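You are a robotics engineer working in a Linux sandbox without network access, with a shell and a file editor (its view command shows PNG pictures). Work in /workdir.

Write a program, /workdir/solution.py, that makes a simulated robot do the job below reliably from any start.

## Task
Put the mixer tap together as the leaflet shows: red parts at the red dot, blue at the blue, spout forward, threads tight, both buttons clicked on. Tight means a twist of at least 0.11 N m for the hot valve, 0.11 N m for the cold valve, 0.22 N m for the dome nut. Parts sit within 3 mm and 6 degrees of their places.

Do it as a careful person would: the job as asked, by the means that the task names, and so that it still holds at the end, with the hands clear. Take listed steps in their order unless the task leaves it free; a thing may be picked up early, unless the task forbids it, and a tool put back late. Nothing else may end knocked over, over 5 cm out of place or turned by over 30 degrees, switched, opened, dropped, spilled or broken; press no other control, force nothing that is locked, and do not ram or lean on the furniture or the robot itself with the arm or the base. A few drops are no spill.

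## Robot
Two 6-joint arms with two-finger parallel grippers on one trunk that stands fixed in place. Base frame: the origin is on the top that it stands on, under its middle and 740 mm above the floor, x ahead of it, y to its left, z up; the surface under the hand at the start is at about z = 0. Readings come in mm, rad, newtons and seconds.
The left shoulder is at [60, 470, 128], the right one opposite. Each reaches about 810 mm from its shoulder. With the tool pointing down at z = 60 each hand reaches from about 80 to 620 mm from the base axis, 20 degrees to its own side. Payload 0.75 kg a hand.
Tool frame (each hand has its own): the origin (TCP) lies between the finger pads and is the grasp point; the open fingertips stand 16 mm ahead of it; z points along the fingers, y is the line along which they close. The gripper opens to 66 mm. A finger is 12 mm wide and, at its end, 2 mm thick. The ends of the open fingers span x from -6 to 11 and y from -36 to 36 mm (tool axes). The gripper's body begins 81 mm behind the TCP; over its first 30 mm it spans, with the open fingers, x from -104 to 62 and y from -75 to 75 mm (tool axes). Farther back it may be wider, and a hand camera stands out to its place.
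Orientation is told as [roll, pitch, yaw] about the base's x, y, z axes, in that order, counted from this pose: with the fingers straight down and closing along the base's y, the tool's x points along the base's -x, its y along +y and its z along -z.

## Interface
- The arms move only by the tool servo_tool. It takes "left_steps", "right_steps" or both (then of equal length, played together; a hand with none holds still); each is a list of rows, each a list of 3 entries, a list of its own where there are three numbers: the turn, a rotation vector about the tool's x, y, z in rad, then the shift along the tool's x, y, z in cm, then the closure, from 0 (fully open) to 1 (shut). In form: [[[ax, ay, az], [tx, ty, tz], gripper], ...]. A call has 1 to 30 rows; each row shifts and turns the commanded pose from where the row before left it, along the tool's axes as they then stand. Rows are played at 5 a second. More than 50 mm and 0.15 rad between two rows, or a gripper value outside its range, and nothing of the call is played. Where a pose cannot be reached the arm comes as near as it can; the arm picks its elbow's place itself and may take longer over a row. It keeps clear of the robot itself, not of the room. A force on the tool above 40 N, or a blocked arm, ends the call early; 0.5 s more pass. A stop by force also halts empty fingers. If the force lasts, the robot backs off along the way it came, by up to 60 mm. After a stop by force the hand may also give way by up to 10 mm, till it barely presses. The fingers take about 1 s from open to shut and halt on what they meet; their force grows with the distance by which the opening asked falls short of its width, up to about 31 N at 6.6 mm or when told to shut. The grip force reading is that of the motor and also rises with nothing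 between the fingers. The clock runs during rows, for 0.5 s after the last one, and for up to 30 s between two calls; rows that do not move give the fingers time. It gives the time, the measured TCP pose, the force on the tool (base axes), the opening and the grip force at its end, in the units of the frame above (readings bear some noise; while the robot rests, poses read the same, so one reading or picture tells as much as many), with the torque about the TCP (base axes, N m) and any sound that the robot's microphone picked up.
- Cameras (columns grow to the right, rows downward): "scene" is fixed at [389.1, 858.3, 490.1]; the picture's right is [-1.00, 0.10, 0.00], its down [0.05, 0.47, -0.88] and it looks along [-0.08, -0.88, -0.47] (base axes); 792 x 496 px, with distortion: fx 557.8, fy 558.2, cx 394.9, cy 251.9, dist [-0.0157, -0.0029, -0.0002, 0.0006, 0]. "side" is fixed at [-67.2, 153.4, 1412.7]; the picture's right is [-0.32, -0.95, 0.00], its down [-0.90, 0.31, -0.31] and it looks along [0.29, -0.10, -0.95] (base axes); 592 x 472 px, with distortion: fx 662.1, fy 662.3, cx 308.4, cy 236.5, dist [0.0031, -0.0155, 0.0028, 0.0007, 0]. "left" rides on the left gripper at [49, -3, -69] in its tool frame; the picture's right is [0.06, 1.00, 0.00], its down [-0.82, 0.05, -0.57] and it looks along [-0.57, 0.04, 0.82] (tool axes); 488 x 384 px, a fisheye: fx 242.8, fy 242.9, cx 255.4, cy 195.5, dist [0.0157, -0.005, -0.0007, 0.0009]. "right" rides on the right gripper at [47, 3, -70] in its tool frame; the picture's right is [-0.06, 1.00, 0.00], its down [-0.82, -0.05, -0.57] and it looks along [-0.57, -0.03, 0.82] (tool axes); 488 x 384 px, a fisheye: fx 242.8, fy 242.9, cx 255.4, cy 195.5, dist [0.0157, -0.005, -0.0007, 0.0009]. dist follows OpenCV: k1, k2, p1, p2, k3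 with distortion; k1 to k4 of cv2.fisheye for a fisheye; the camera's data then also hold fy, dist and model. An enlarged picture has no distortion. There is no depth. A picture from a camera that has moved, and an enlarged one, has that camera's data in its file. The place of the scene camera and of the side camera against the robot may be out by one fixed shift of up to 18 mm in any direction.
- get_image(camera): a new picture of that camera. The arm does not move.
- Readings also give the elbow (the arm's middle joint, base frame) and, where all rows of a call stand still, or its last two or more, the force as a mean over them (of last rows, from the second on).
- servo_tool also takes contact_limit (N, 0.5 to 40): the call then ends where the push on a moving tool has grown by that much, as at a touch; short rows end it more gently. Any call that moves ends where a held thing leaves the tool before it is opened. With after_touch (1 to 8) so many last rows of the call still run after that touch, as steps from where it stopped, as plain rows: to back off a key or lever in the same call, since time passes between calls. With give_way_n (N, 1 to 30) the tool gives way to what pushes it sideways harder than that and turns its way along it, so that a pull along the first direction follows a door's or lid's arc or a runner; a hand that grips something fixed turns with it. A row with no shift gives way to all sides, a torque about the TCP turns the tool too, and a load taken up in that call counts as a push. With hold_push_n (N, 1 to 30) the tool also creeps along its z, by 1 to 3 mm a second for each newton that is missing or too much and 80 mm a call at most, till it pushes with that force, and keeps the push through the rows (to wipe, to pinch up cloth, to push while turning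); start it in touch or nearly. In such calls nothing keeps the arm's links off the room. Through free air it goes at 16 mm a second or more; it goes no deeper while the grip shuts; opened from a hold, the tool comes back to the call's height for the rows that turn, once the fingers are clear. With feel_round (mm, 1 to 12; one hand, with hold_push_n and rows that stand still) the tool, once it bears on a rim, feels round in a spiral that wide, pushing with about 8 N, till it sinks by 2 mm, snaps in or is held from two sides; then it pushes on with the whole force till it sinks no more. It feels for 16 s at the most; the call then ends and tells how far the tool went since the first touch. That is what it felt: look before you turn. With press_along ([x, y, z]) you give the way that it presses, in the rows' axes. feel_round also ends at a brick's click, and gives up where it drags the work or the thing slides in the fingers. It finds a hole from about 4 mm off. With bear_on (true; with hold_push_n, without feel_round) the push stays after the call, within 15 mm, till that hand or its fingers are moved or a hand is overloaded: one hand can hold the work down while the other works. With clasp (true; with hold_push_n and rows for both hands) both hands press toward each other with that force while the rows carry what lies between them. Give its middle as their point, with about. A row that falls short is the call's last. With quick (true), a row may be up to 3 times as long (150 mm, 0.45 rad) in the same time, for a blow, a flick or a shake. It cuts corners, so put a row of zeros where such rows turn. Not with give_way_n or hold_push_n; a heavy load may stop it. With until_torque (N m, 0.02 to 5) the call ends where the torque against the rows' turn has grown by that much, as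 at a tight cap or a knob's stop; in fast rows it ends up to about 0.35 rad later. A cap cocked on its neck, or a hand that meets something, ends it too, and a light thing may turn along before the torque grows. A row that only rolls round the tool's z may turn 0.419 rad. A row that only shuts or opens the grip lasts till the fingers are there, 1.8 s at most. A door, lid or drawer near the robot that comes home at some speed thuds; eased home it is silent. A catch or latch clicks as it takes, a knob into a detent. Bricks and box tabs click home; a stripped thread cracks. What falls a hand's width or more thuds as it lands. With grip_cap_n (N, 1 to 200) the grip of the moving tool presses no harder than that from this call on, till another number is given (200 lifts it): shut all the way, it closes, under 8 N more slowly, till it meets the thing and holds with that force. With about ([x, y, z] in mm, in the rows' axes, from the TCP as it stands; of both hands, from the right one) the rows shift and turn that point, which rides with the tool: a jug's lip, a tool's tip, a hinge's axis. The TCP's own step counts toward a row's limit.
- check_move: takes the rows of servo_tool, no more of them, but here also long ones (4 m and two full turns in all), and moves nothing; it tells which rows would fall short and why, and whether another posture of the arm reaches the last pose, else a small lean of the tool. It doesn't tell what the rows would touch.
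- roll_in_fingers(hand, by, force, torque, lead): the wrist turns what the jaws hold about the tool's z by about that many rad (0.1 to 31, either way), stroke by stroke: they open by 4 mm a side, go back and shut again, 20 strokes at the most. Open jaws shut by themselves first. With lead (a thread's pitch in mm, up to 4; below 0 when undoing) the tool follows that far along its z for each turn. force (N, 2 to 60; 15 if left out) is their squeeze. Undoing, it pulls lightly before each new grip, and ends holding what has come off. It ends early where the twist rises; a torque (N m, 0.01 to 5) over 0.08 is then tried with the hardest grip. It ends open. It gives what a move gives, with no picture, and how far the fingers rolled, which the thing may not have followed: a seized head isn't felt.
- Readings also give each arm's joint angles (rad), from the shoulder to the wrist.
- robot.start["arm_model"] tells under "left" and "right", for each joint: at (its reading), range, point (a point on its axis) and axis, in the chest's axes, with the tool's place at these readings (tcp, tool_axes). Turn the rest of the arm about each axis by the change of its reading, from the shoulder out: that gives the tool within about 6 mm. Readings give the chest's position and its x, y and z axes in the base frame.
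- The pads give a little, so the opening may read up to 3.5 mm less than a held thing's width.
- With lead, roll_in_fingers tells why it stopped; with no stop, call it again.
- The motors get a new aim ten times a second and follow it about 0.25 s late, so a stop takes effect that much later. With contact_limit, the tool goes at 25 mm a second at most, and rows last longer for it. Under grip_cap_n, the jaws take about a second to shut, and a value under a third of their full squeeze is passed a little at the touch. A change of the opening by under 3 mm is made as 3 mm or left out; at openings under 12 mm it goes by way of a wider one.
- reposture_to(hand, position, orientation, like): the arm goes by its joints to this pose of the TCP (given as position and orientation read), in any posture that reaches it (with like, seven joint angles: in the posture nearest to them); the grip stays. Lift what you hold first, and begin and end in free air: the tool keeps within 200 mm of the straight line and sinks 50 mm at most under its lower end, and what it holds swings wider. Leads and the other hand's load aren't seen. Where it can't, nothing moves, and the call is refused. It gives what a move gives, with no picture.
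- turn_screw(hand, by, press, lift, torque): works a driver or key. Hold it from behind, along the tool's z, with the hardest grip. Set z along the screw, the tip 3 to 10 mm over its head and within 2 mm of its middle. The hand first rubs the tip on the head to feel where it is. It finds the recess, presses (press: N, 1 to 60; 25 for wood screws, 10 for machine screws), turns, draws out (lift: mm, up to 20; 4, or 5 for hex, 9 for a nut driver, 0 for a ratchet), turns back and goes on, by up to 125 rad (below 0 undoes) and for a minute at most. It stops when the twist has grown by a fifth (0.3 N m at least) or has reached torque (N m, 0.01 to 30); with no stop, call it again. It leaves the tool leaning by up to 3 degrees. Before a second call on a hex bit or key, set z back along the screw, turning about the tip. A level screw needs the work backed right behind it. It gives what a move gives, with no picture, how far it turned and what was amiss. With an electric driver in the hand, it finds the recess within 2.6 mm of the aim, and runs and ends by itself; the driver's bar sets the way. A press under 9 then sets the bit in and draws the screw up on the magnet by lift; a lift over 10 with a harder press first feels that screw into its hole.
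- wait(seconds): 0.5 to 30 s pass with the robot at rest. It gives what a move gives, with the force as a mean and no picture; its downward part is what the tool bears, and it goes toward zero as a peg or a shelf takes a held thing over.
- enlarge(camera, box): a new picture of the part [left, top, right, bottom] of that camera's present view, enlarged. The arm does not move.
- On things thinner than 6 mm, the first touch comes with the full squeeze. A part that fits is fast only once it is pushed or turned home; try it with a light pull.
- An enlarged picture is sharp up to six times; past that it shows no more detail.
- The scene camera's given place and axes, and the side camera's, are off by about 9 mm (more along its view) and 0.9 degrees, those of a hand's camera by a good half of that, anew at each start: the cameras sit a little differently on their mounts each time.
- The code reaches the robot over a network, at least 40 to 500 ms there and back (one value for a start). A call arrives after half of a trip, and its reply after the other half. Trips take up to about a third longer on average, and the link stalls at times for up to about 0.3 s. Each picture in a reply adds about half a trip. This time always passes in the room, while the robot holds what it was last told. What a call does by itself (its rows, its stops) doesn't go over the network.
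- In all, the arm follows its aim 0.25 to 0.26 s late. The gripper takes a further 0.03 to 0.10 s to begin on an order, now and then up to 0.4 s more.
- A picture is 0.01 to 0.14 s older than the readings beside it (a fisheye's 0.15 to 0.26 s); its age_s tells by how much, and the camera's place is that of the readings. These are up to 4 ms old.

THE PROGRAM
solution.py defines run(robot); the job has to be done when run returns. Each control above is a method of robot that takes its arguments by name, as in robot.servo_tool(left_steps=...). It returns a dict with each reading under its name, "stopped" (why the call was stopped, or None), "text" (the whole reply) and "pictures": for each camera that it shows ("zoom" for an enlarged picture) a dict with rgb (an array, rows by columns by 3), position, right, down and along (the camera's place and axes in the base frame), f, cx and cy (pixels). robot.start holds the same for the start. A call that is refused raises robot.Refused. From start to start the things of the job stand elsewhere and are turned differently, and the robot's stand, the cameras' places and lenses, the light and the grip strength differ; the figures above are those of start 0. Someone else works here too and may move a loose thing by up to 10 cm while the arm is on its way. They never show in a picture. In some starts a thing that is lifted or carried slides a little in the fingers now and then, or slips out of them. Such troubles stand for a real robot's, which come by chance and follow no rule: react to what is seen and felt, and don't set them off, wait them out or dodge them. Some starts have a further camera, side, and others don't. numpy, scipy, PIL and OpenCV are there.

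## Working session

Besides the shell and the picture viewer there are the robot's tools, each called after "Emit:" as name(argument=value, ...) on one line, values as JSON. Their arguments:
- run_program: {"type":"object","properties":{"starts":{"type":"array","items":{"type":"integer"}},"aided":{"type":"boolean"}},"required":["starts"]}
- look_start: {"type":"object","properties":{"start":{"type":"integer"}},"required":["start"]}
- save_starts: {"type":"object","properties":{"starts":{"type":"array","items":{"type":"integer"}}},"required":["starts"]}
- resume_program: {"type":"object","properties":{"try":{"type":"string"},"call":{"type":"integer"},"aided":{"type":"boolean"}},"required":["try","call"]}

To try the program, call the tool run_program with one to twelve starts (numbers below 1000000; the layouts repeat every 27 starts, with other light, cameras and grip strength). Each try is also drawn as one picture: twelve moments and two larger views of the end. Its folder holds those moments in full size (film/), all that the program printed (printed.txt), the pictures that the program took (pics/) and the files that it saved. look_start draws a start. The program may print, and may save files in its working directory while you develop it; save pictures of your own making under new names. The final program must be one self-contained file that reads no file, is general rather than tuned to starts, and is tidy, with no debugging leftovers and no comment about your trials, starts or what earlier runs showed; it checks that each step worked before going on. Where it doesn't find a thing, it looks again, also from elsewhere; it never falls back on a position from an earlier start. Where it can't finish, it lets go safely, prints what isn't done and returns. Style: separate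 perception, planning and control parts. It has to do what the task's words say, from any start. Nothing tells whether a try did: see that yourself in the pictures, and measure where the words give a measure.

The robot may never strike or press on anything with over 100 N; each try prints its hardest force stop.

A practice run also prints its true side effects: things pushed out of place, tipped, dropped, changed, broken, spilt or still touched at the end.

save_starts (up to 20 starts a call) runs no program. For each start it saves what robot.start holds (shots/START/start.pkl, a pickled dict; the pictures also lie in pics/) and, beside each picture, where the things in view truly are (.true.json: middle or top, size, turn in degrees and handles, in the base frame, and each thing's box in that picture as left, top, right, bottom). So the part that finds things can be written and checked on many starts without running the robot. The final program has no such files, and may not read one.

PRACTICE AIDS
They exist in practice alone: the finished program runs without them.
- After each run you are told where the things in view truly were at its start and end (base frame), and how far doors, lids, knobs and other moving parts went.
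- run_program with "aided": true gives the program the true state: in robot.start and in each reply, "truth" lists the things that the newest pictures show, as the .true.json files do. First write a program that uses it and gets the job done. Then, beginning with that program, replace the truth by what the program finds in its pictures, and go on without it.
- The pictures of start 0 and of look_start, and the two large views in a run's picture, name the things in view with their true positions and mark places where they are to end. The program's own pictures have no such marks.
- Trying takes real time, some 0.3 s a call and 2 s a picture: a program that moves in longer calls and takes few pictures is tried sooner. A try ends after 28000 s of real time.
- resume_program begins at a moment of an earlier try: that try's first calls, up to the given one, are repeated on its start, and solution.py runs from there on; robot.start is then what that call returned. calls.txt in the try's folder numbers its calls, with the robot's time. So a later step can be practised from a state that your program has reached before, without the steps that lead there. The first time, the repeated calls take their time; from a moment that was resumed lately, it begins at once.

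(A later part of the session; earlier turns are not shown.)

View /workdir/tmp/m.png

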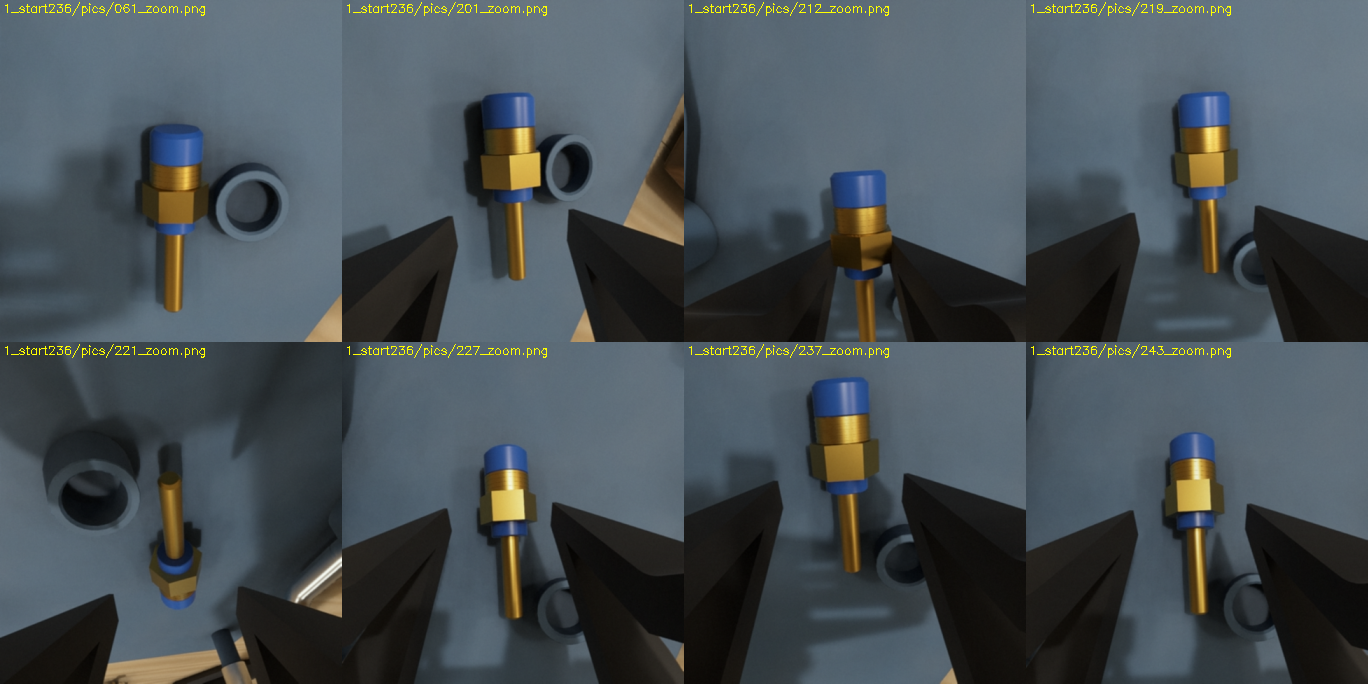

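Emit:
resume_program(try="041_start236", call=486)

```text
start 236: the program ran to its end; ended at 944 s after 4 calls; force stops 0; side effects: none; picture: runs/042_start236/film.png
truly, at the start (base frame, mm): tap body middle [311.0, 5.0, 68.0], turned 179.0 degrees; valve shroud middle [413.0, 309.0, 22.0], turned -149.0 degrees; cross handle middle [302.0, 307.0, 18.0], turned 167.0 degrees; glide ring middle [488.0, 353.0, 19.0], turned -93.0 degrees; valve shroud middle [542.0, -360.0, 19.0], turned 179.0 degrees; cross handle middle [136.0, -255.0, 10.0], turned 157.0 degrees; glide ring middle [493.0, -270.0, 19.0], turned -87.0 degrees; check valve middle [474.0, 407.0, 32.0], turned -16.0 degrees; swivel spout middle [355.0, -323.0, 51.0], turned -87.0 degrees; hot valve middle [302.0, 198.0, 11.0], turned -118.0 degrees; hot button middle [184.0, 332.0, 7.0], turned 137.0 degrees; cold valve middle [425.0, -201.0, 19.0], turned -146.0 degrees; cold button middle [257.0, -172.0, 15.0], turned 24.0 degrees; dome nut middle [374.0, 230.0, 25.0], turned -47.0 degrees; drying board middle [382.0, 322.0, 10.0], turned -93.0 degrees; drying board middle [386.0, -241.0, 21.0], turned -87.0 degrees
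truly, at the end (base frame, mm): tap body middle [232.0, -31.0, 68.0], turned 172.0 degrees; valve shroud middle [414.0, 306.0, 22.0], turned -148.0 degrees; cross handle middle [303.0, 303.0, 18.0], turned 168.0 degrees; glide ring middle [403.0, 107.0, 20.0], turned -84.0 degrees; valve shroud middle [541.0, -363.0, 18.0], turned -161.0 degrees; cross handle middle [136.0, -255.0, 10.0], turned 157.0 degrees; glide ring middle [232.0, -32.0, 78.0], turned -67.0 degrees; check valve middle [232.0, -31.0, 124.0], turned -81.0 degrees; swivel spout middle [242.0, 40.0, 120.0], turned 172.0 degrees; hot valve middle [321.0, -44.0, 99.0], turned -22.0 degrees; hot button middle [184.0, 332.0, 7.0], turned 137.0 degrees; cold valve middle [143.0, -19.0, 99.0], turned -171.0 degrees; cold button middle [244.0, -182.0, 15.0], turned 25.0 degrees; dome nut middle [377.0, 227.0, 25.0], turned -46.0 degrees; drying board middle [374.0, -248.0, 21.0], turned -86.0 degrees; drying board middle [383.0, 319.0, 10.0], turned -92.0 degrees
line 1858, in body_views
    if self.crew.face([arm], (x, 0, 0), 400, 0.3, spin):
       ~~~~~~~~~~~~~~^^^^^^^^^^^^^^^^^^^^^^^^^^^^^^^^^^
  File "solution.py", line 1814, in face
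    obstacles = self.scene.obstacles()
  File "solution.py", line 1217, in obstacles
    return Obstacles(self.placed(*without) + [(self.guard, np.eye(4))])
                     ~~~~~~~~~~~^^^^^^^^^^
  File "solution.py", line 1213, in placed
    things += [(part.kind.shape, self.where(part)) for part in self.parts if part not in without]
                                 ~~~~~~~~~~^^^^^^
  File "solution.py", line 1186, in where
    return part.pose if part.mounted is None else self.body @ part.mounted
                                                  ~~~~~~~~~~^~~~~~~~~~~~~~
ValueError: matmul: Input operand 0 does not have enough dimensions (has 0, gufunc core with signature (n?,k),(k,m?)->(n?,m?) requires 1)

calls 2 real 3 s
```

```bash
cd /workdir && ls && cat tmp/mkres.py && cat tmp/hook_res.py && wc -l src/* && cat build.py
```

```text
build.py
dev
pics
runs
shots
solution.py
src
src_030
src_034
src_037
start0
tmp
import sys
done,lost,last,upto=sys.argv[1:5]
open('/workdir/tmp/hook_res.py','w').write(f'''
parts = _F.scene.parts
for p in parts[:{done}]: p.mounted, p.done = p.seat, True
parts[{lost}].last = np.array([{last}], float)
Fitter.draw_in = lambda s: None
Lookout.survey = lambda s: s.examine(s.map_table(), [p for p in s.scene.loose() if p.last is None], np.array([400.0, -300.0, 0.0]), 0.0, 14 - {done})
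old_install = Fitter.install
def install(s, p):
    if parts.index(p) > {upto}: raise KeyboardInterrupt
    if not p.done: old_install(s, p)
Fitter.install = install
Fitter.aim_spout = lambda s: None
old_run = Fitter.run
def frun(s):
    try: old_run(s)
    except KeyboardInterrupt: s.stand_clear(); print('END OF TEST')
Fitter.run = frun
''')

parts = _F.scene.parts
for p in parts[:5]: p.mounted, p.done = p.seat, True
parts[5].last = np.array([400,150,170], float)
Fitter.draw_in = lambda s: None
Lookout.survey = lambda s: s.examine(s.map_table(), [p for p in s.scene.loose() if p.last is None], np.array([400.0, -300.0, 0.0]), 0.0, 14 - 5)
old_install = Fitter.install
def install(s, p):
    if parts.index(p) > 6: raise KeyboardInterrupt
    if not p.done: old_install(s, p)
Fitter.install = install
Fitter.aim_spout = lambda s: None
old_run = Fitter.run
def frun(s):
    try: old_run(s)
    except KeyboardInterrupt: s.stand_clear(); print('END OF TEST')
Fitter.run = frun
   289 src/a_geom.py
   217 src/b_pic.py
   193 src/c_models.py
   228 src/d_find.py
   155 src/e_kin.py
   473 src/f_plan.py
   211 src/g_arm.py
   282 src/h_look.py
   362 src/i_job.py
  2410 total
import glob,sys,ast
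parts=[open(f).read().strip('\n') for f in sorted(glob.glob('/workdir/src/*.py'))]
s='\n\n\n'.join(parts)+'\n'
if len(sys.argv)>1:
    d=open('/workdir/dev/logger.py').read()
    if len(sys.argv)>2: d=d.replace('#HOOK',open(sys.argv[2]).read().strip().replace('\n','\n        '))
    s+=d
ast.parse(s); open('/workdir/solution.py','w').write(s); print(s.count('\n'),'lines')
```

```bash
cd /workdir && cat src/h_look.py && cat dev/logger.py
```

```text
# ======================================================================================
# Control: taking the hands where they have to go, and their cameras where they have to look
# ======================================================================================


class Crew:
    """The two arms in the scene; one works while the other waits aside."""

    def __init__(self, robot):
        self.arms = [Arm(robot, hand) for hand in ("left", "right")]
        self.scene = Scene([arm.model for arm in self.arms])
        self.parked = set()

    def travel(self, arm, goal):
        for other in self.arms:
            if other is not arm:
                self.park(other)
        self.parked.discard(arm)
        self._go(arm, goal)

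    def park(self, arm):
        if arm not in self.parked:
            self._go(arm, frame(TOOL_DOWN, (260, arm.side * 430, 280)))
            self.parked.add(arm)

    def _go(self, arm, goal):
        load = (arm.part, arm.held) if arm.part else None
        hand = loaded_hand(max(arm.opening, FULL_OPENING * (1 - arm.closure)), load)
        path = plan_path(arm.model, arm.joints, arm.model.joints_for(goal), self.scene.obstacles(arm.part), hand)
        arm.sweep(timed(path, 0.8 if load else 1.0))

    def face(self, arms, point, distance, tilt=0.0, spin=0.0, off=0.2, afresh=False):
        """Turns the camera of whichever of these arms does it best on a point; afresh, rather the one that waits."""
        obstacles = self.scene.obstacles()
        options = [(*plan_view(arm.model, obstacles, np.array(point, float), distance, tilt, spin, off), arm)
                   for arm in arms]
        _, pose, arm = min(options, key=lambda option: option[0] + (-4 if afresh else 0.7) * (option[2] in self.parked))
        if pose is None:
            return None
        arm.spread(FULL_OPENING)
        self.travel(arm, pose)
        return arm


class Lookout:
    """Keeps the scene up to date with what the hands' cameras show."""

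    CALIBRATION_VIEWS = [(330, 0.6, 0.0, 0.35), (270, 0.3, 1.2, 0.5), (250, 0.0, 2.4, 0.35), (260, 0.55, 0.0, 0.7),
                         (250, 0.0, -2.4, 0.35)]

    def __init__(self, crew):
        self.crew, self.scene = crew, crew.scene

    def overviews(self, arm, crosswise=False):
        """Pictures from above that cover this arm's half of the table."""
        places = ((300, 150), (300, 330), (330, 480), (480, 60)) if crosswise else ((150, 280), (330, 320), (490, 300))
        for x, y in places:
            point = np.array([x, y * arm.side, 0.0])
            spin = wrap(crosswise * np.pi / 2 - heading(point - arm.model.shoulder), np.pi)
            if self.crew.face([arm], point, 360, 0.0, spin):
                yield arm.look()

    def find_body(self, pictures):
        for picture in pictures:
            fit = find_body(picture, self.scene.tap())
            if fit.score > 0.5 and fit.support > 130:
                self.scene.body, self.scene.lost = flat(fit.pose), False
                return
        raise Trouble("the tap body is not to be seen")

    def body_views(self):
        if self.scene.body is not None:
            arm = self.crew.face(self.crew.arms, self.scene.body[:3, 3] + 40 * EZ, 320, 0.3, 0.0, 0.3)
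            yield from [arm.look()] if arm else []
        for spin in (0.0, 1.5):
            for arm in self.crew.arms:
                for x in (330, 200, 460):
                    if self.crew.face([arm], (x, 0, 0), 400, 0.3, spin):
                        yield arm.look()

    def calibrate(self):
        """Finds the body, and from several views of it learns where each hand and its camera truly are."""
        self.find_body(chain((arm.look() for arm in self.crew.arms), self.body_views()))
        calibration = Calibration([arm.model for arm in self.crew.arms], self.scene.body)
        for arm in self.crew.arms:
            seen = 0
            for count, (distance, tilt, spin, off) in enumerate(self.CALIBRATION_VIEWS * 2):
                if seen == len(self.CALIBRATION_VIEWS):
                    break
                if not self.crew.face([arm], self.scene.body[:3, 3] + 60 * EZ, distance + 8 * count, tilt, spin, off):
                    continue
                picture = arm.look()
                fit = best_fit(picture, BODY, [self.scene.body], firmness(30, 10), 40)
                fit = fit if fit.score > 0.55 else max(fit, find_body(picture), key=lambda fit: fit.merit)
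                if fit.score > 0.45 and fit.support > 100:
                    calibration.add(arm.model, picture.pose, fit, arm.joints)
                    seen += 1
                fingers = fit_fingers(picture, arm.opening, arm.pose)
                if fingers.score > 0.75:
                    calibration.add(arm.model, picture.pose, fingers)
                calibration.solve()
                self.scene.body = calibration.body
            if seen < 3:
                raise Trouble(f"the {arm.hand} camera does not see the tap body")

    def map_table(self, crosswise=False):
        """Finds the mats and the leaflet; gives the pictures."""
        halves = {arm.side: list(self.overviews(arm, crosswise)) for arm in self.crew.arms}
        pictures = halves[1] + halves[-1]
        fits = {BOARDS[side]: find_board(halves[side], side) for side in BOARDS}
        for shape, fit in {**fits, LEAFLET: find_leaflet(pictures)}.items():
            if fit.score > 0.5:
                self.scene.furniture[shape] = flat(fit.pose)
        return pictures

    def screen(self, without=None):
        return [Shape().include(self.scene.tap(without), self.scene.body, 0)]

    def inspect(self, point, spin=0.0):
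        """Takes a close look at a place, and notes the part that lies there."""
        arm = self.crew.face(self.crew.arms, point, 250, 0.3, spin, 0.35)
        if arm is None:
            return None
        close, loose, sightings = arm.look(point, 60), self.scene.loose(), []
        screens = self.screen() if norm((point - self.scene.body[:3, 3])[:2]) < 230 else ()
        for kind, colour in dict.fromkeys(part.sort for part in loose):
            alike = [part for part in loose if part.sort == (kind, colour)]
            if kind is SPOUT and alike[0].pose is not None:
                continue
            picture, reach = (arm.look(), 40) if kind is SPOUT else (close, 28)
            fallen = any(part.pose is None and part.last is not None and norm((part.last - point)[:2]) < 170
                         for part in alike)
            fit = find_part(picture, kind, colour, point, reach, self.scene.settle, screens, fallen)
            if fit.score > kind.sure and fit.support > kind.least:
                sightings.append((fit, alike))
        if not sightings:
            return None
        fit, alike = max(sightings, key=lambda sighting: sighting[0].merit)
        part = min(alike, key=lambda part: 25 if part.pose is None else norm((part.pose - fit.pose)[:3, 3]))
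        part.pose = fit.pose
        self.scene.clear_sleeve()
        return part

    def examine(self, pictures, wanted, point, spin=0.0, most=30):
        """Inspects what stands out in these pictures, beginning near the point, till the wanted parts are found."""
        mats = [self.scene.furniture[board] for board in BOARDS.values() if board in self.scene.furniture]
        known = self.scene.placed(*BOARDS.values()) + [(self.scene.robot, np.eye(4))]
        foregrounds = [Foreground(picture, mats, known) for picture in pictures]
        for _ in range(most):
            spots = [spot for foreground in foregrounds for spot in foreground.spots()]
            if not spots or all(part.pose is not None for part in wanted):
                return
            point = max(spots, key=lambda spot: min(spot[0], 0.4) - norm(spot[1] - point) / 2000
                        - 0.5 * (abs(spot[1][1]) > 560))[1]
            part = self.inspect(point, spin)
            for foreground in foregrounds:
                foreground.strike(point, 16)
                if part:
                    foreground.cover(part.kind.shape, part.pose)

    def survey(self):
        """Finds the parts; for any that it misses, it looks again from other sides."""
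        parts, corner = self.scene.parts, np.array([400.0, -300.0, 0.0])
        self.examine(self.map_table(), parts, corner)
        if any(part.pose is None for part in parts):
            self.examine(self.map_table(True), parts, self.scene.body[:3, 3], 1.5, 15)

    def locate(self, part):
        """Looks for a part ever farther afield; after a false find it goes on where it left off."""
        part.search = part.search or chain(*(self._searches(part, spin) for spin in (0.0, 0.8, -1.5)))
        if not any(part.pose is not None for _ in part.search):
            raise Trouble(f"the {part.name} is not to be found")

    def _searches(self, part, spin):
        if part.last is None:
            yield self.examine(self.map_table(True), [part], self.scene.body[:3, 3], spin - 1.5, 20)
        elif norm((part.last - self.scene.seat(part)[:3, 3])[:2]) < 40:
            yield self.on_tap(part, True)
        last = self.scene.body[:3, 3] if part.last is None else part.last
        places = apply(self.scene.body, [(x, y, 50) for x in (-115, -58, 0, 58, 115) for y in (-45, 0, 45)])
        places = sorted(places, key=lambda point: norm(point - last))
        for side in (spin, spin + 1.5):
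            point = np.array([*last[:2], 0.0])
            arm = self.crew.face(self.crew.arms, point, 370, 0.0, side, 0.3)
            yield arm and self.examine([arm.look()], [part], point, side, 5)
            while places and norm((places[0] - last)[:2]) < 90:
                yield self.inspect(places.pop(0), spin)
        yield self.examine(self.map_table(True), [part], last, spin + 1.5, 20)
        for point in places:
            yield self.inspect(point, spin)
        for other in self.scene.loose():
            other.pose = None
        yield self.examine(self.map_table(), self.scene.loose(), last, spin - 0.8)

    def see(self, arm, part):
        """A close look at a loose part that the hand has come to."""
        kind, before = part.kind, part.pose
        picture = arm.look() if kind is SPOUT else arm.look(apply(before, kind.centre), kind.size + 20)
        swings = product((0, 0.3, -0.3), (0, 0.17, -0.17, 0.35, -0.35), (0,)) if kind is SPOUT else [UPRIGHT]
        poses = [before @ shift(z=SLEEVE) @ turn(swing) @ shift(z=-SLEEVE) for swing in swings]
        fit = refind_part(picture, kind, poses, firmness((6, 6, 2.5), 8), 16, self.screen())
        if fit.score < kind.sure - 0.08 or not painted(picture, kind, part.colour, fit.pose):
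            part.pose, part.last = None, before[:3, 3]
            raise Trouble(f"the {part.name} is not where it was")
        part.pose = kind.like(fit.pose, before)

    def tap(self, arm, centre, radius, hiding=None, pose=None):
        """Finds the body anew from where the hand is, which takes out the arm's own errors there."""
        whole, close = arm.look(), arm.look(centre, radius)
        screens = [] if pose is None else [Shape().include(hiding.kind.shape, pose, 0)]
        fit = fit_tap(whole, close, self.scene.tap(hiding), self.scene.body, screens)
        change = difference(self.scene.body, fit.pose)
        if fit.score < (0.36 if norm(change[:3]) < 5 and norm(change[3:]) < 0.025 else 0.5):
            self.scene.lost = True
            raise Trouble("the tap body is not where it was")
        self.scene.body = fit.pose
        return whole, close

    def in_hand(self, arm, picture):
        """How the part sits in the fingers: it may have slid, or swung about the line between them."""
        kind, tool = arm.part.kind, arm.pose
        pads = shift(1.5, 0, TIP - 4)
        poses = [tool @ pads @ turn(EY * swing) @ inverse(pads) @ arm.held for swing in (0, 0.2, -0.2, 0.45, -0.45)]
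        fit = refind_part(picture, kind, poses, firmness((3, 1.5, 3), (2.5, 8, 4), tool), 7, self.screen())
        if fit.score < kind.sure - 0.15:
            raise Trouble(f"the {arm.part.name} is not to be seen in the fingers")
        arm.held = kind.like(inverse(tool) @ fit.pose, arm.held)

    def held_lie(self, arm):
        """A look at the held part, and how it stands to its seat."""
        self.in_hand(arm, arm.look() if arm.part.kind is SPOUT else arm.look(apply(arm.load, EZ * 12), 45))
        return self.scene.lie(arm.part, arm.load)

    def over_tap(self, arm):
        """Where the held part and the tap are, one against the other."""
        whole, close = self.tap(arm, apply(arm.load, EZ * 8), 58, arm.part, arm.load)
        self.in_hand(arm, whole if arm.part.kind is SPOUT else close)

    def on_tap(self, part, afresh=False):
        """A slanting look for a part that has been let go: on the way to its seat, or else caught on the rim."""
        kind, expected = part.kind, self.scene.where(part)
        middle = apply(self.scene.seat(part), EZ * (part.clear / 3 + kind.centre[2]))
        arm = self.crew.face(self.crew.arms, middle, 200, 0.75 - 0.15 * afresh, float(afresh), 0.25, afresh)
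        if arm is None:
            raise Trouble(f"no camera gets a view of the {part.name}")
        yaw = 0.0 if expected is None else heading(self.scene.lie(part, expected)[:3, 0])
        whole, close = self.tap(arm, middle, 45 + part.clear / 3, part, expected)
        picture, screens = whole if kind is SPOUT else close, self.screen(part)
        seat = self.scene.seat(part) @ turn(EZ * yaw)
        turns = {VALVE: (0, 0.35, -0.35), SPOUT: (0, 0.15, -0.15), HANDLE: (0, 0.5, -0.5)}.get(kind, (0,))
        poses = [seat @ frame(about_z(by), EZ * z) for z in np.arange(0, part.clear + 3, 2) for by in turns]
        fit, (sure, least) = slide_part(picture, kind, poses, screens), kind.on_tap
        if fit.score < sure:
            poses = [seat @ shift(z=z) @ turn(tilt * level(k * np.pi / 3)) for z in {0, part.entry, part.clear}
                     for tilt, count in ((0, 1), (0.3, 6)) for k in range(count)]
            fit = max(fit, refind_part(picture, kind, poses, firmness(5, 10), 18, screens), key=lambda fit: fit.merit)
        part.mounted, part.last = None, seat[:3, 3]
        part.pose = fit.pose if fit.score > sure - 0.1 and fit.support > least else None

    def turned(self, arm, part):
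        """A quick look at a threaded part between the open fingers."""
        picture = arm.look(apply(part.pose, part.kind.centre), part.kind.size + 12)
        poses = [part.pose @ turn(EZ * by) for by in ((0, 0.35, -0.35) if part.kind.folds else (0,))]
        fit = refind_part(picture, part.kind, poses, firmness(3, (1, 1, 10)), 5, self.screen())
        if fit.score > 0.4:
            part.pose = fit.pose

    def spout_heading(self, spout):
        """How far the mounted spout is swung from forward."""
        middle = apply(self.scene.where(spout), (60, 0, 30))
        for spin in (0.0, 1.2, -1.2):
            arm = self.crew.face(self.crew.arms, middle, 230, 0.0, spin, 0.1)
            if arm is None:
                continue
            whole, _ = self.tap(arm, middle, 120, spout, self.scene.where(spout))
            poses = [self.scene.where(spout), *spun(self.scene.seat(spout), 72, self.scene.body[:3, 3])]
            fit = refind_part(whole, SPOUT, poses, firmness(0.7, (1, 1, 10)), 2, self.screen(spout))
            if fit.score > 0.35:
                error = heading(self.scene.lie(spout, fit.pose)[:3, 0])
                spout.mounted = spout.seat @ turn(EZ * error)
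                return error
        raise Trouble("the spout is not to be seen")


# ---------------------------------------------------------------- development logging
import os, time, pickle, traceback, copy
np.set_printoptions(precision=1, suppress=True, linewidth=200)
class _Rec:
    def __init__(s, robot):
        s._r, s.start, s.Refused, s.n, s.t, s.t0, s.calls = robot, robot.start, robot.Refused, 0, 0, time.time(), []
    def __getattr__(s, k):
        f = getattr(s._r, k)
        def call(**kw):
            try: r = f(**kw)
            except s.Refused as e:
                _log('REFUSED', k, e); raise
            s.n += 1; s.t = r.get('time_s', s.t)
            if k == 'servo_tool': s.calls.append((s.n, kw, {a: b for a, b in r.items() if a not in ('pictures', 'truth', 'text')}))
            if r.get('heard'): _log('HEARD', r['heard'])
            if r.get('stopped'): _log('STOPPED', r['stopped'][:100])
            for p in r.get('pictures', {}).values(): p['n'] = s.n
            return r
        return call
_R = None; _F = None; _FITS = []
def _log(*a):
    with open('log.txt', 'a') as f: print(f'[{_R.n} {_R.t:.0f}s]', *a, file=f)
def print(*a, _p=print, **k):
    _p(*a, **k)
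    if not k: _log('PRINT', *a)
def _d6(a, b): return difference(a, b) * [1, 1, 1, 57.3, 57.3, 57.3]
def _shot(pic, shape, fit, name, screens=()):
    im = np.ascontiguousarray(pic.rgb[:, :, ::-1]); c = Contour(pic, shape, fit.pose, screens)
    for u in c.pixels: cv2.circle(im, (int(u[0] * 16), int(u[1] * 16)), 9, (0, 255, 0), -1, cv2.LINE_AA, 4)
    cv2.putText(im, f'{pic.n} {name} {fit.score:.2f}', (3, 18), 0, 0.6, (0, 255, 255), 2)
    os.makedirs('fits', exist_ok=True); cv2.imwrite(f'fits/{pic.n:04d}_{name.replace(" ", "_")}.jpg', im, [1, 85])
def _bare(p):
    q = dict(p.__dict__); q['rgb'] = None; q['_tones'] = {}; q['_directions'] = {}; q['screen'] = q['screen'] and q['screen'].__dict__; return q
def _wrap(owner, name):
    def deco(f):
        old = getattr(owner, name) if owner else globals()[name]
        new = lambda *a, **k: f(old, *a, **k)
        setattr(owner, name, new) if owner else globals().__setitem__(name, new)
    return deco
@_wrap(Picture, '__init__')
def _(old, s, data, *a): old(s, data, *a); s.n = data.get('n', 0)
@_wrap(None, 'refind_part')
def _(old, pic, kind, poses, prior, reach, screens=(), *a, **k):
    f = old(pic, kind, poses, prior, reach, screens, *a, **k); _shot(pic, kind.shape, f, kind.name, screens)
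    _FITS.append(('refind', _bare(pic), kind.name, poses, prior, reach, [x.__dict__ for x in screens], f.pose))
    _log('   fit', kind.name, f'{f.score:.2f} {f.support:.0f}', _d6(poses[0], f.pose)); return f
@_wrap(None, 'slide_part')
def _(old, pic, kind, poses, screens):
    f = old(pic, kind, poses, screens); _shot(pic, kind.shape, f, 'slide ' + kind.name, screens)
    _FITS.append(('slide', _bare(pic), kind.name, poses, [x.__dict__ for x in screens], f.pose))
    _log('   slide', kind.name, f'{f.score:.2f} {f.support:.0f}', _d6(poses[0], f.pose)); return f
@_wrap(Arm, 'sweep')
def _(old, a, path): old(a, path); _log('   sweep', a.hand[0], len(path), 'off', _d6(a.model.tool(path[-1]), a.pose), 'mrad', ((a.joints - path[-1]) * 1000).round())
@_wrap(Arm, 'lean')
def _(old, a, j, rows):
    r = old(a, j, rows)
    if rows == 5: _log('  drag', a.pose[:3, 3], _state(a))
    return r
_SEEN = []
@_wrap(None, 'find_part')
def _(old, pic, kind, colour, point, *a):
    f = old(pic, kind, colour, point, *a); _SEEN.append((f, kind, pic, colour, point)); return f
@_wrap(Lookout, 'inspect')
def _(old, s, point, *a):
    _SEEN.clear(); p = old(s, point, *a); _SEEN.sort(key=lambda x: -x[0].merit)
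    _log('inspect', point, '->', p and (p.name, p.pose[:3, 3], round(tilt_of(p.pose) * 57)), [f'{x[1].name} {x[0].score:.2f} {x[0].support:.0f}' for x in _SEEN[:3]])
    x = next((x for x in _SEEN if p and x[1] is p.kind), _SEEN and _SEEN[0])
    if x: _shot(x[2], x[1].shape, x[0], ('' if p else 'NO ') + x[1].name); _FITS.append(('find', _bare(x[2]), x[1].name, x[3], x[4], x[0].pose))
    return p
@_wrap(None, 'fit_tap')
def _(old, whole, close, tap, body, screens=()):
    f = old(whole, close, tap, body, screens); _shot(close, tap, f, 'tap', screens)
    _FITS.append(('tap', _bare(whole), _bare(close), tap.__dict__, body, [x.__dict__ for x in screens], f.pose))
    _log('   tap', f'{f.score:.2f} {f.support:.0f}', _d6(body, f.pose), 'at', f.pose[:3, 3]); return f
def _state(a):
    s = f"{a.hand[0]} w{a.opening} F{a.reply[a.hand + '_force']}"
    if a.part:
        L = _F.scene.lie(a.part, a.load); s += f' lie {L[:3, 3]} tilt {tilt_of(L) * 57:.1f} yaw {heading(L[:3, 0]) * 57:.0f}'
    return s
for _n in ('in_hand',):
    @_wrap(Lookout, _n)
    def _(old, s, arm, *a): old(s, arm, *a); _log('  in hand', _state(arm))
@_wrap(Lookout, 'on_tap')
def _(old, s, p, *a, **k):
    old(s, p, *a, **k); L = None if p.pose is None else s.scene.lie(p, p.pose)
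    _log('  on tap', p.name, L is not None and f'{L[:3, 3]} tilt {tilt_of(L) * 57:.1f} yaw {heading(L[:3, 0]) * 57:.0f}')
@_wrap(Lookout, 'spout_heading')
def _(old, s, p): r = old(s, p); _log('  spout heading', round(r * 57.3, 1)); return r
@_wrap(Arm, 'push')
def _(old, a, force, *x, **k):
    r = old(a, force, *x, **k)
    if norm(force): _log('  push', norm(force), _state(a))
    return r
@_wrap(Arm, 'feel')
def _(old, a, d): _log('  feel from', _state(a)); old(a, d); _log('  feel to', _state(a))
@_wrap(Arm, 'trim')
def _(old, a, point, goal, *x): old(a, point, goal, *x); _log('  trim', (goal - apply(a.pose, point))[:2], _state(a))
@_wrap(Arm, 'grip')
def _(old, a, w): old(a, w); _log('  grip', round(w), _state(a))
@_wrap(Arm, 'roll')
def _(old, a, angle, *x, **k):
    r = old(a, angle, *x, **k)
    if k or abs(angle) < 0.1: _log(f"  roll {angle:.2f} wrist {a.wrist:.2f} twist {a.twist:.2f} z {a.pose[2, 3]:.1f} w {a.opening}")
    return r
@_wrap(Fitter, 'close_on')
def _(old, s, arm, tool, grip): old(s, arm, tool, grip); _log('  closed off by', _d6(tool, arm.pose))
@_wrap(Fitter, 'pick')
def _(old, s, arm, p, g):
    _log(' pick', p.name, arm.hand, 'at', p.pose[:3, 3], 'tilt', round(tilt_of(p.pose) * 57), 'hold', g.hold, 'lean', round(g.lean * 57.3), 'open', g.opening); old(s, arm, p, g)
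for _n in ('draw_in', 'install', 'set_down', 'screw', 'aim_spout', 'recover', 'offer', 'click'):
    @_wrap(Fitter, _n)
    def _(old, s, *a, n=_n):
        _log('=====' if n == 'install' else '==', n, *[getattr(x, 'name', '') for x in a], f'real {time.time() - _R.t0:.0f}'); return old(s, *a)
@_wrap(Lookout, 'find_body')
def _(old, s, p): old(s, p); _log('  body found', s.scene.body[:2, 3], round(heading(s.scene.body[:3, 0]) * 57.3))
@_wrap(Lookout, 'map_table')
def _(old, s, *a):
    r = old(s, *a); _log('  furniture', len(s.scene.furniture), [p[:2, 3] for p in s.scene.furniture.values()]); return r
@_wrap(Lookout, 'locate')
def _(old, s, p): _log('== locate', p.name, p.last); return old(s, p)
def run(robot):
    global _R, _F
    for h in ('left', 'right'):
        if h not in robot.start['pictures']: robot.start['pictures'].update(robot.get_image(camera=h)['pictures'])
    _R = _Rec(robot); _F = Fitter(_R)
    try:
        #HOOK
        _F.run()
    except Exception: print(traceback.format_exc()[-900:])
    pickle.dump(dict(fits=_FITS, calls=_R.calls, errors=[a.model.errors for a in _F.crew.arms], body=_F.scene.body), open('log.pkl', 'wb'))
    print(f'calls {_R.n} real {time.time() - _R.t0:.0f} s')
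```

```bash
cd /workdir && cat src/i_job.py
```

```text
# ======================================================================================
# Control: the job
# ======================================================================================


class Fitter:
    """Puts the tap together, checking each step and trying it again if it did not work."""

    ATTEMPTS = 14
    WRIST_BACK, WRIST_ON = -2.45, 2.7

    def __init__(self, robot):
        self.troubles = (Trouble, robot.Refused)
        self.crew = Crew(robot)
        self.scene, self.eyes = self.crew.scene, Lookout(self.crew)
        self.planner = Planner(self.scene, self.crew.arms)

    def run(self):
        try:
            self.persist(self.eyes.calibrate)
            self.persist(self.eyes.survey)
            self.persist(self.draw_in)
            for part in self.scene.parts:
                self.persist(self.install, part)
                if part.kind is NUT:
                    self.persist(self.aim_spout)
            self.persist(self.aim_spout)
        except self.troubles as trouble:
            print(f"Giving up: {trouble}")
        self.stand_clear()
        left = [part.name for part in self.scene.parts if not part.done]
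        print("Not done: " + ", ".join(left) if left else "The tap is put together.")

    def persist(self, step, *arguments):
        for attempt in range(self.ATTEMPTS):
            try:
                if attempt:
                    self.recover()
                return step(*arguments)
            except self.troubles as trouble:
                if attempt == self.ATTEMPTS - 1:
                    raise
                print(f"Trying again: {trouble}")

    def recover(self):
        """Notes what has been dropped, and takes the hands off the work."""
        for arm in self.crew.arms:
            if arm in self.crew.parked:
                continue
            arm.relax()
            if arm.part and not GRIPS[arm.part.kind].fits(arm.opening):
                arm.part.last, arm.part = arm.load[:3, 3], None
            if arm.part:
                self.lift(arm)
            elif arm.pose[2, 3] < 185:
                arm.grip(arm.opening + 10 if arm.closure == 1 else arm.opening)
                arm.move(backed(arm.pose, STANDOFF))
        if self.scene.lost and not self.holder():
            self.eyes.find_body(self.eyes.body_views())
        elif self.scene.lost:
            self.set_down(self.holder())
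            self.eyes.find_body(self.eyes.body_views())

    def stand_clear(self):
        for step in (self.recover, lambda: self.holder() and self.set_down(self.holder()),
                     *(lambda arm=arm: self.crew.park(arm) for arm in self.crew.arms)):
            try:
                step()
            except self.troubles as trouble:
                print(f"While standing clear: {trouble}")

    def holder(self):
        return next((arm for arm in self.crew.arms if arm.part), None)

    # ---- taking and letting go

    def approach(self, arm, tool, grasp, standoff=STANDOFF):
        arm.spread(grasp.opening)
        self.crew.travel(arm, backed(tool, standoff))

    def close_on(self, arm, tool, grip):
        arm.move(backed(tool, 18))
        arm.trim(EZ * 18, tool[:3, 3], 0.8, 3)
        arm.move(tool, 8, learn=False)
        short = (tool - arm.pose)[:3, 3] @ tool[:3, 2]
        if 1.2 < short < 8:
            arm.move(backed(tool, -short), 8, learn=False)
        if norm((tool - arm.pose)[:3, 3]) > 6:
            raise Trouble("the fingers do not get round it")
        arm.grip(0)
        if not grip.fits(arm.opening):
            raise Trouble("the fingers did not close on it")

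    def let_go(self, arm, grip, distance=STANDOFF):
        arm.relax()
        if arm.part:
            arm.part.pose, arm.part = arm.load, None
        arm.grip(grip.width + 12)
        arm.move(backed(arm.pose, distance), 10)

    def lift(self, arm):
        """Raises the held part off the ground, or off the tap."""
        lie = self.scene.lie(arm.part, arm.load)
        rise = arm.part.clear + 12 - lie[2, 3] if norm(lie[:2, 3]) < 25 else min(35, 110 - arm.load[2, 3])
        if rise > 0:
            arm.move(moved(arm.pose, EZ * rise), 8)

    def pick(self, arm, part, grasp):
        planned = self.scene.settle(part.kind, part.pose, 4)
        self.planner.failed.append(planned @ grasp.pose)
        self.approach(arm, planned @ grasp.pose, grasp)
        self.eyes.see(arm, part)
        pose = self.scene.settle(part.kind, part.pose, 4)
        change = difference(planned, pose)
        if norm(change[:3]) > 10 or norm(change[3:]) > 0.2:
            raise Trouble(f"the {part.name} lies otherwise than was planned for")
        pose, obstacles = moved(part.pose, (pose - part.pose)[:3, 3] / 2), self.scene.obstacles(part)
        tool = pose @ grasp.pose
        as_planned = frame(planned @ grasp.pose, tool[:3, 3])
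        if crowding(obstacles, grasp.opening, tool) > crowding(obstacles, grasp.opening, as_planned) + 1:
            tool = as_planned
        self.close_on(arm, tool, GRIPS[part.kind])
        arm.part, arm.held, part.pose, part.search = part, inverse(arm.pose) @ part.pose, None, None
        arm.held[1, 3] -= apply(arm.held, EZ * grasp.hold[0])[1]
        self.lift(arm)
        self.planner.failed.pop()

    def set_down(self, arm):
        """Stands the held part on a free spot; if it has slid up between the fingers, it has to drop the last bit."""
        part, rests = arm.part, self.planner.rests(arm.part, arm.load[:3, 3])
        for drop in (shift(), shift(z=8)):
            _, pose = self.planner.setting_down(arm, part, drop @ arm.held, rests, self.scene.obstacles(part))
            if pose is not None:
                break
        else:
            raise Trouble(f"there is no room to set the {part.name} down")

        def at(height):
            return moved(pose @ inverse(drop @ arm.held), EZ * height)

        self.crew.travel(arm, at(30))
        self.eyes.held_lie(arm)
        arm.move(at(8), 8)
        arm.move(at(-4), 4, learn=False)
        self.let_go(arm, GRIPS[part.kind])
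        part.pose = self.scene.settle(part.kind, part.pose)

    def fetch(self, part):
        """Takes the part, or one like it, in a grip that can mount it; sets it down otherwise first if none can."""
        for _ in range(4):
            alike = [other for other in self.scene.loose() if other.sort == part.sort and other.pose is not None]
            if not alike:
                self.eyes.locate(part)
                alike = [part]
            options = [(*self.planner.mounting(part, other.pose, self.scene.obstacles(other), {}), other)
                       for other in ([part] if self.within(part, 25, np.inf, np.pi) else alike)]
            cost, choice, source = min(options, key=lambda option: option[0])
            part.pose, source.pose = source.pose, part.pose
            part.last, source.last = source.last, part.last
            staged_cost, staged = self.planner.staging(part) if cost > 10 else (np.inf, None)
            if cost < staged_cost + 3:
                self.pick(choice[0], part, choice[1])
                return choice[0]
            if staged is None:
                break
            self.pick(staged[0], part, staged[1])
            self.set_down(staged[0])
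            self.eyes.see(staged[0], part)
        part.pose, part.last = None, part.pose[:3, 3]
        raise Trouble(f"no hand can take the {part.name} to its place")

    # ---- mounting

    def draw_in(self):
        """Slides the bare body to where both hands reach it well."""
        for _ in range(4):
            goal = self.planner.body_goal()
            _, choice = self.planner.dragging(goal)
            if choice is None or norm((goal - self.scene.body)[:3, 3]) < 20:
                return
            arm, grasp = choice
            self.approach(arm, self.scene.body @ grasp.pose, grasp, 85)
            self.eyes.tap(arm, apply(self.scene.body, EZ * 90), 60)
            self.close_on(arm, self.scene.body @ grasp.pose, BAR_GRIP)
            held = inverse(arm.pose) @ self.scene.body
            self.scene.lost = True
            arm.drag((goal - self.scene.body)[:3, 3])
            self.scene.body = flat(arm.pose @ held)
            self.let_go(arm, BAR_GRIP, 100)
            self.eyes.find_body(self.eyes.body_views())

    def install(self, part):
        """Takes a part on from wherever it has got to."""
        if self.within(part, 25, np.inf, np.pi):
            self.eyes.on_tap(part, afresh=True)
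        if not (self.started(part) or self.seated(part)):
            self.offer(self.holder() or self.fetch(part), part)
            self.eyes.on_tap(part)
        if self.started(part) and not (part.home and self.seated(part)):
            (self.screw if part.torque else self.click)(part)
            part.home = True
            self.eyes.on_tap(part)
        if not self.seated(part):
            raise Trouble(f"the {part.name} is not in its seat")
        yaw = heading(self.scene.lie(part, part.pose)[:3, 0])
        part.mounted, part.pose, part.done = part.seat @ turn(EZ * yaw), None, True

    def within(self, part, aside, above, tilt):
        """Whether a part that has been let go is this near its seat."""
        if part.pose is None:
            return False
        lie = self.scene.lie(part, part.pose)
        return norm(lie[:2, 3]) < aside and lie[2, 3] < above and tilt_of(lie) <= tilt

    def seated(self, part):
        return self.within(part, 2.5, 4.0 if part.kind is RING else 2.6, 0.1)

    def started(self, part):
        """Whether a part that has to be turned or clicked home stands ready for that."""
        return bool(part.torque or part.kind is BUTTON) and self.within(part, 4, part.entry - 2, 0.15)

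    def offer(self, arm, part):
        """Brings the held part over its seat, finds the way in, lets it down and lets go."""
        _, pose = self.planner.seating(arm, part, arm.held, self.scene.obstacles(part))
        if pose is None or part.misses % 5 == 4:
            self.set_down(arm)
            part.misses += 1
            raise Trouble(f"the {part.name} has to be taken otherwise")
        spin, clicks = frame(self.scene.lie(part, pose)), arm.clicks

        def at(height):
            return self.scene.seat(part) @ shift(z=height) @ spin @ inverse(arm.held)

        self.crew.travel(arm, at(part.clear + 22))
        self.eyes.over_tap(arm)
        arm.move(at(part.clear + 12), 8)
        arm.move(at(part.entry + 5), 6)
        if self.enter(arm, part):
            if self.scene.lie(part, arm.load)[2, 3] > 4:
                arm.move(at(4 if part.torque else -1), 5, learn=False)
            self.press(arm, part.force, arm.held[:3, 3])
            if self.scene.lie(part, arm.load)[2, 3] < part.entry - min(6, part.entry / 3):
                self.let_go(arm, GRIPS[part.kind], max(STANDOFF, part.clear + 5))
                part.home = part.kind is BUTTON and arm.clicks > clicks
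                return
        part.misses += 1
        raise Trouble(f"the {part.name} does not go on")

    def enter(self, arm, part):
        """Lines the held part up by sight and lowers it; tells whether it got past the rim."""
        self.eyes.over_tap(arm)
        seat = self.scene.seat(part)
        arm.trim(apply(arm.held, part.mouth), apply(seat, part.mouth + EZ * part.entry))
        depth = self.scene.lie(part, arm.load)[2, 3] - part.entry + 11
        arm.move(moved(arm.pose, -depth * seat[:3, 2]), 3, learn=False)
        lie = self.eyes.held_lie(arm)
        if lie[2, 3] > part.entry - 3.5 and tilt_of(lie) < 0.12:
            if part.kind is BUTTON and lie[2, 3] < part.entry - 1.5:
                arm.push(-8 * EZ, arm.held[:3, 3])
            elif part.kind is not BUTTON and part.misses:
                arm.feel(-seat[:3, 2])
            lie = self.eyes.held_lie(arm)
        return lie[2, 3] + 30 * max(0.0, tilt_of(lie) - 0.1) < part.entry - 3.5

    def press(self, arm, most, point):
        """Presses down ever harder, till there is a click."""
        clicks = arm.clicks
        for force in np.arange(min(4, most), most + 1, 4):
            if arm.push(-EZ * force, point) or arm.clicks > clicks:
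                break

    def click(self, part):
        """Presses a button home with the tips of the shut fingers."""
        _, choice = self.planner.take(part.kind.shape, self.scene.seat(part), PRESSING_GRIP.from_above,
                                      self.scene.obstacles(part))
        if choice is None:
            raise Trouble(f"no hand reaches the {part.name} from above")
        arm, grasp = choice
        self.approach(arm, self.scene.seat(part) @ grasp.pose, grasp)
        self.eyes.tap(arm, part.pose[:3, 3], 58, part, part.pose)
        tool = self.scene.seat(part) @ grasp.pose
        arm.spread(0)
        arm.move(moved(tool, EZ * 5), 6)
        arm.trim(EZ * TIP, apply(tool, EZ * TIP))
        arm.move(moved(tool, EZ * -3), 3, learn=False)
        self.press(arm, 34, EZ * TIP)
        arm.relax()
        arm.move(backed(arm.pose, STANDOFF))

    def screw(self, part):
        """Turns a part home from above, stroke by stroke, till its twist is reached."""
        grip, seat = TURNING_GRIPS[part.kind], self.scene.seat(part)
        lie = self.scene.lie(part, part.pose)
        part.pose = seat @ frame(about_z(heading(lie[:3, 0])), EZ * lie[2, 3])
        _, choice = self.planner.take(part.kind.shape, part.pose, grip.from_above, self.scene.obstacles(part), rise=55)
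        if choice is None:
            raise Trouble(f"no hand reaches the {part.name} from above")
        arm, grasp = choice

        def start():
            tools = [part.pose @ grasp.pose for grasp in grip.from_above]
            return min(tools, key=lambda tool: abs(arm.model.wrist_for(tool) - self.WRIST_BACK))

        self.approach(arm, start(), grasp, 55)
        self.eyes.turned(arm, part)
        arm.move(backed(start(), 8))
        for stroke in range(10):
            arm.roll(arm.model.wrist_for(start()) - arm.wrist)
            self.eyes.turned(arm, part)
            tool = start()
            arm.move(tool, 8)
            arm.trim(np.zeros(3), tool[:3, 3])
            arm.grip(0)
            if not grip.fits(arm.opening):
                raise Trouble(f"the fingers did not close on the {part.name}")
            held = inverse(arm.pose) @ part.pose
            arm.push(-2 * EZ)
            far = self.scene.lie(part, part.pose)[2, 3] > 4.5
            tight = (arm.roll(self.WRIST_ON - arm.wrist, 0.3 if far else 0.1, until_torque=part.torque / 2)
                     and self.tighten(arm, part.torque))
            part.pose = arm.pose @ held
            arm.relax()
            arm.grip(grip.width + 14)
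            if tight:
                return arm.move(backed(arm.pose, 55))
        raise Trouble(f"the {part.name} does not come tight")

    def tighten(self, arm, torque):
        for _ in range(30):
            if arm.wrist > 3.0 or arm.roll(0.015):
                break
            if arm.twist > torque:
                return True
        return False

    def aim_spout(self):
        """Swings the spout by its outlet till it points forward."""
        spout = self.scene.spout
        spout.done = False
        for _ in range(4):
            error = self.eyes.spout_heading(spout)
            if abs(error) < 0.045:
                spout.done = True
                return
            pose = self.scene.where(spout)
            _, choice = self.planner.take(SPOUT.shape, pose, OUTLET_GRIP.from_above, self.scene.obstacles(spout),
                                          lambda arm, grasp: approach_cost(arm.model, self.scene.seat(spout) @ grasp.pose))
            if choice is None:
                raise Trouble("no hand reaches the spout")
            arm, grasp = choice
            self.approach(arm, pose @ grasp.pose, grasp)
            self.close_on(arm, pose @ grasp.pose, OUTLET_GRIP)
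            held = inverse(arm.pose) @ pose
            steps = int(abs(error) / 0.04) + 1
            for k in range(steps):
                arm.move(pose @ turn(-EZ * error * (k + 1) / steps) @ inverse(held), 4, learn=False)
            self.let_go(arm, OUTLET_GRIP)
        raise Trouble("the spout does not stay forward")


def run(robot):
    Fitter(robot).run()
```

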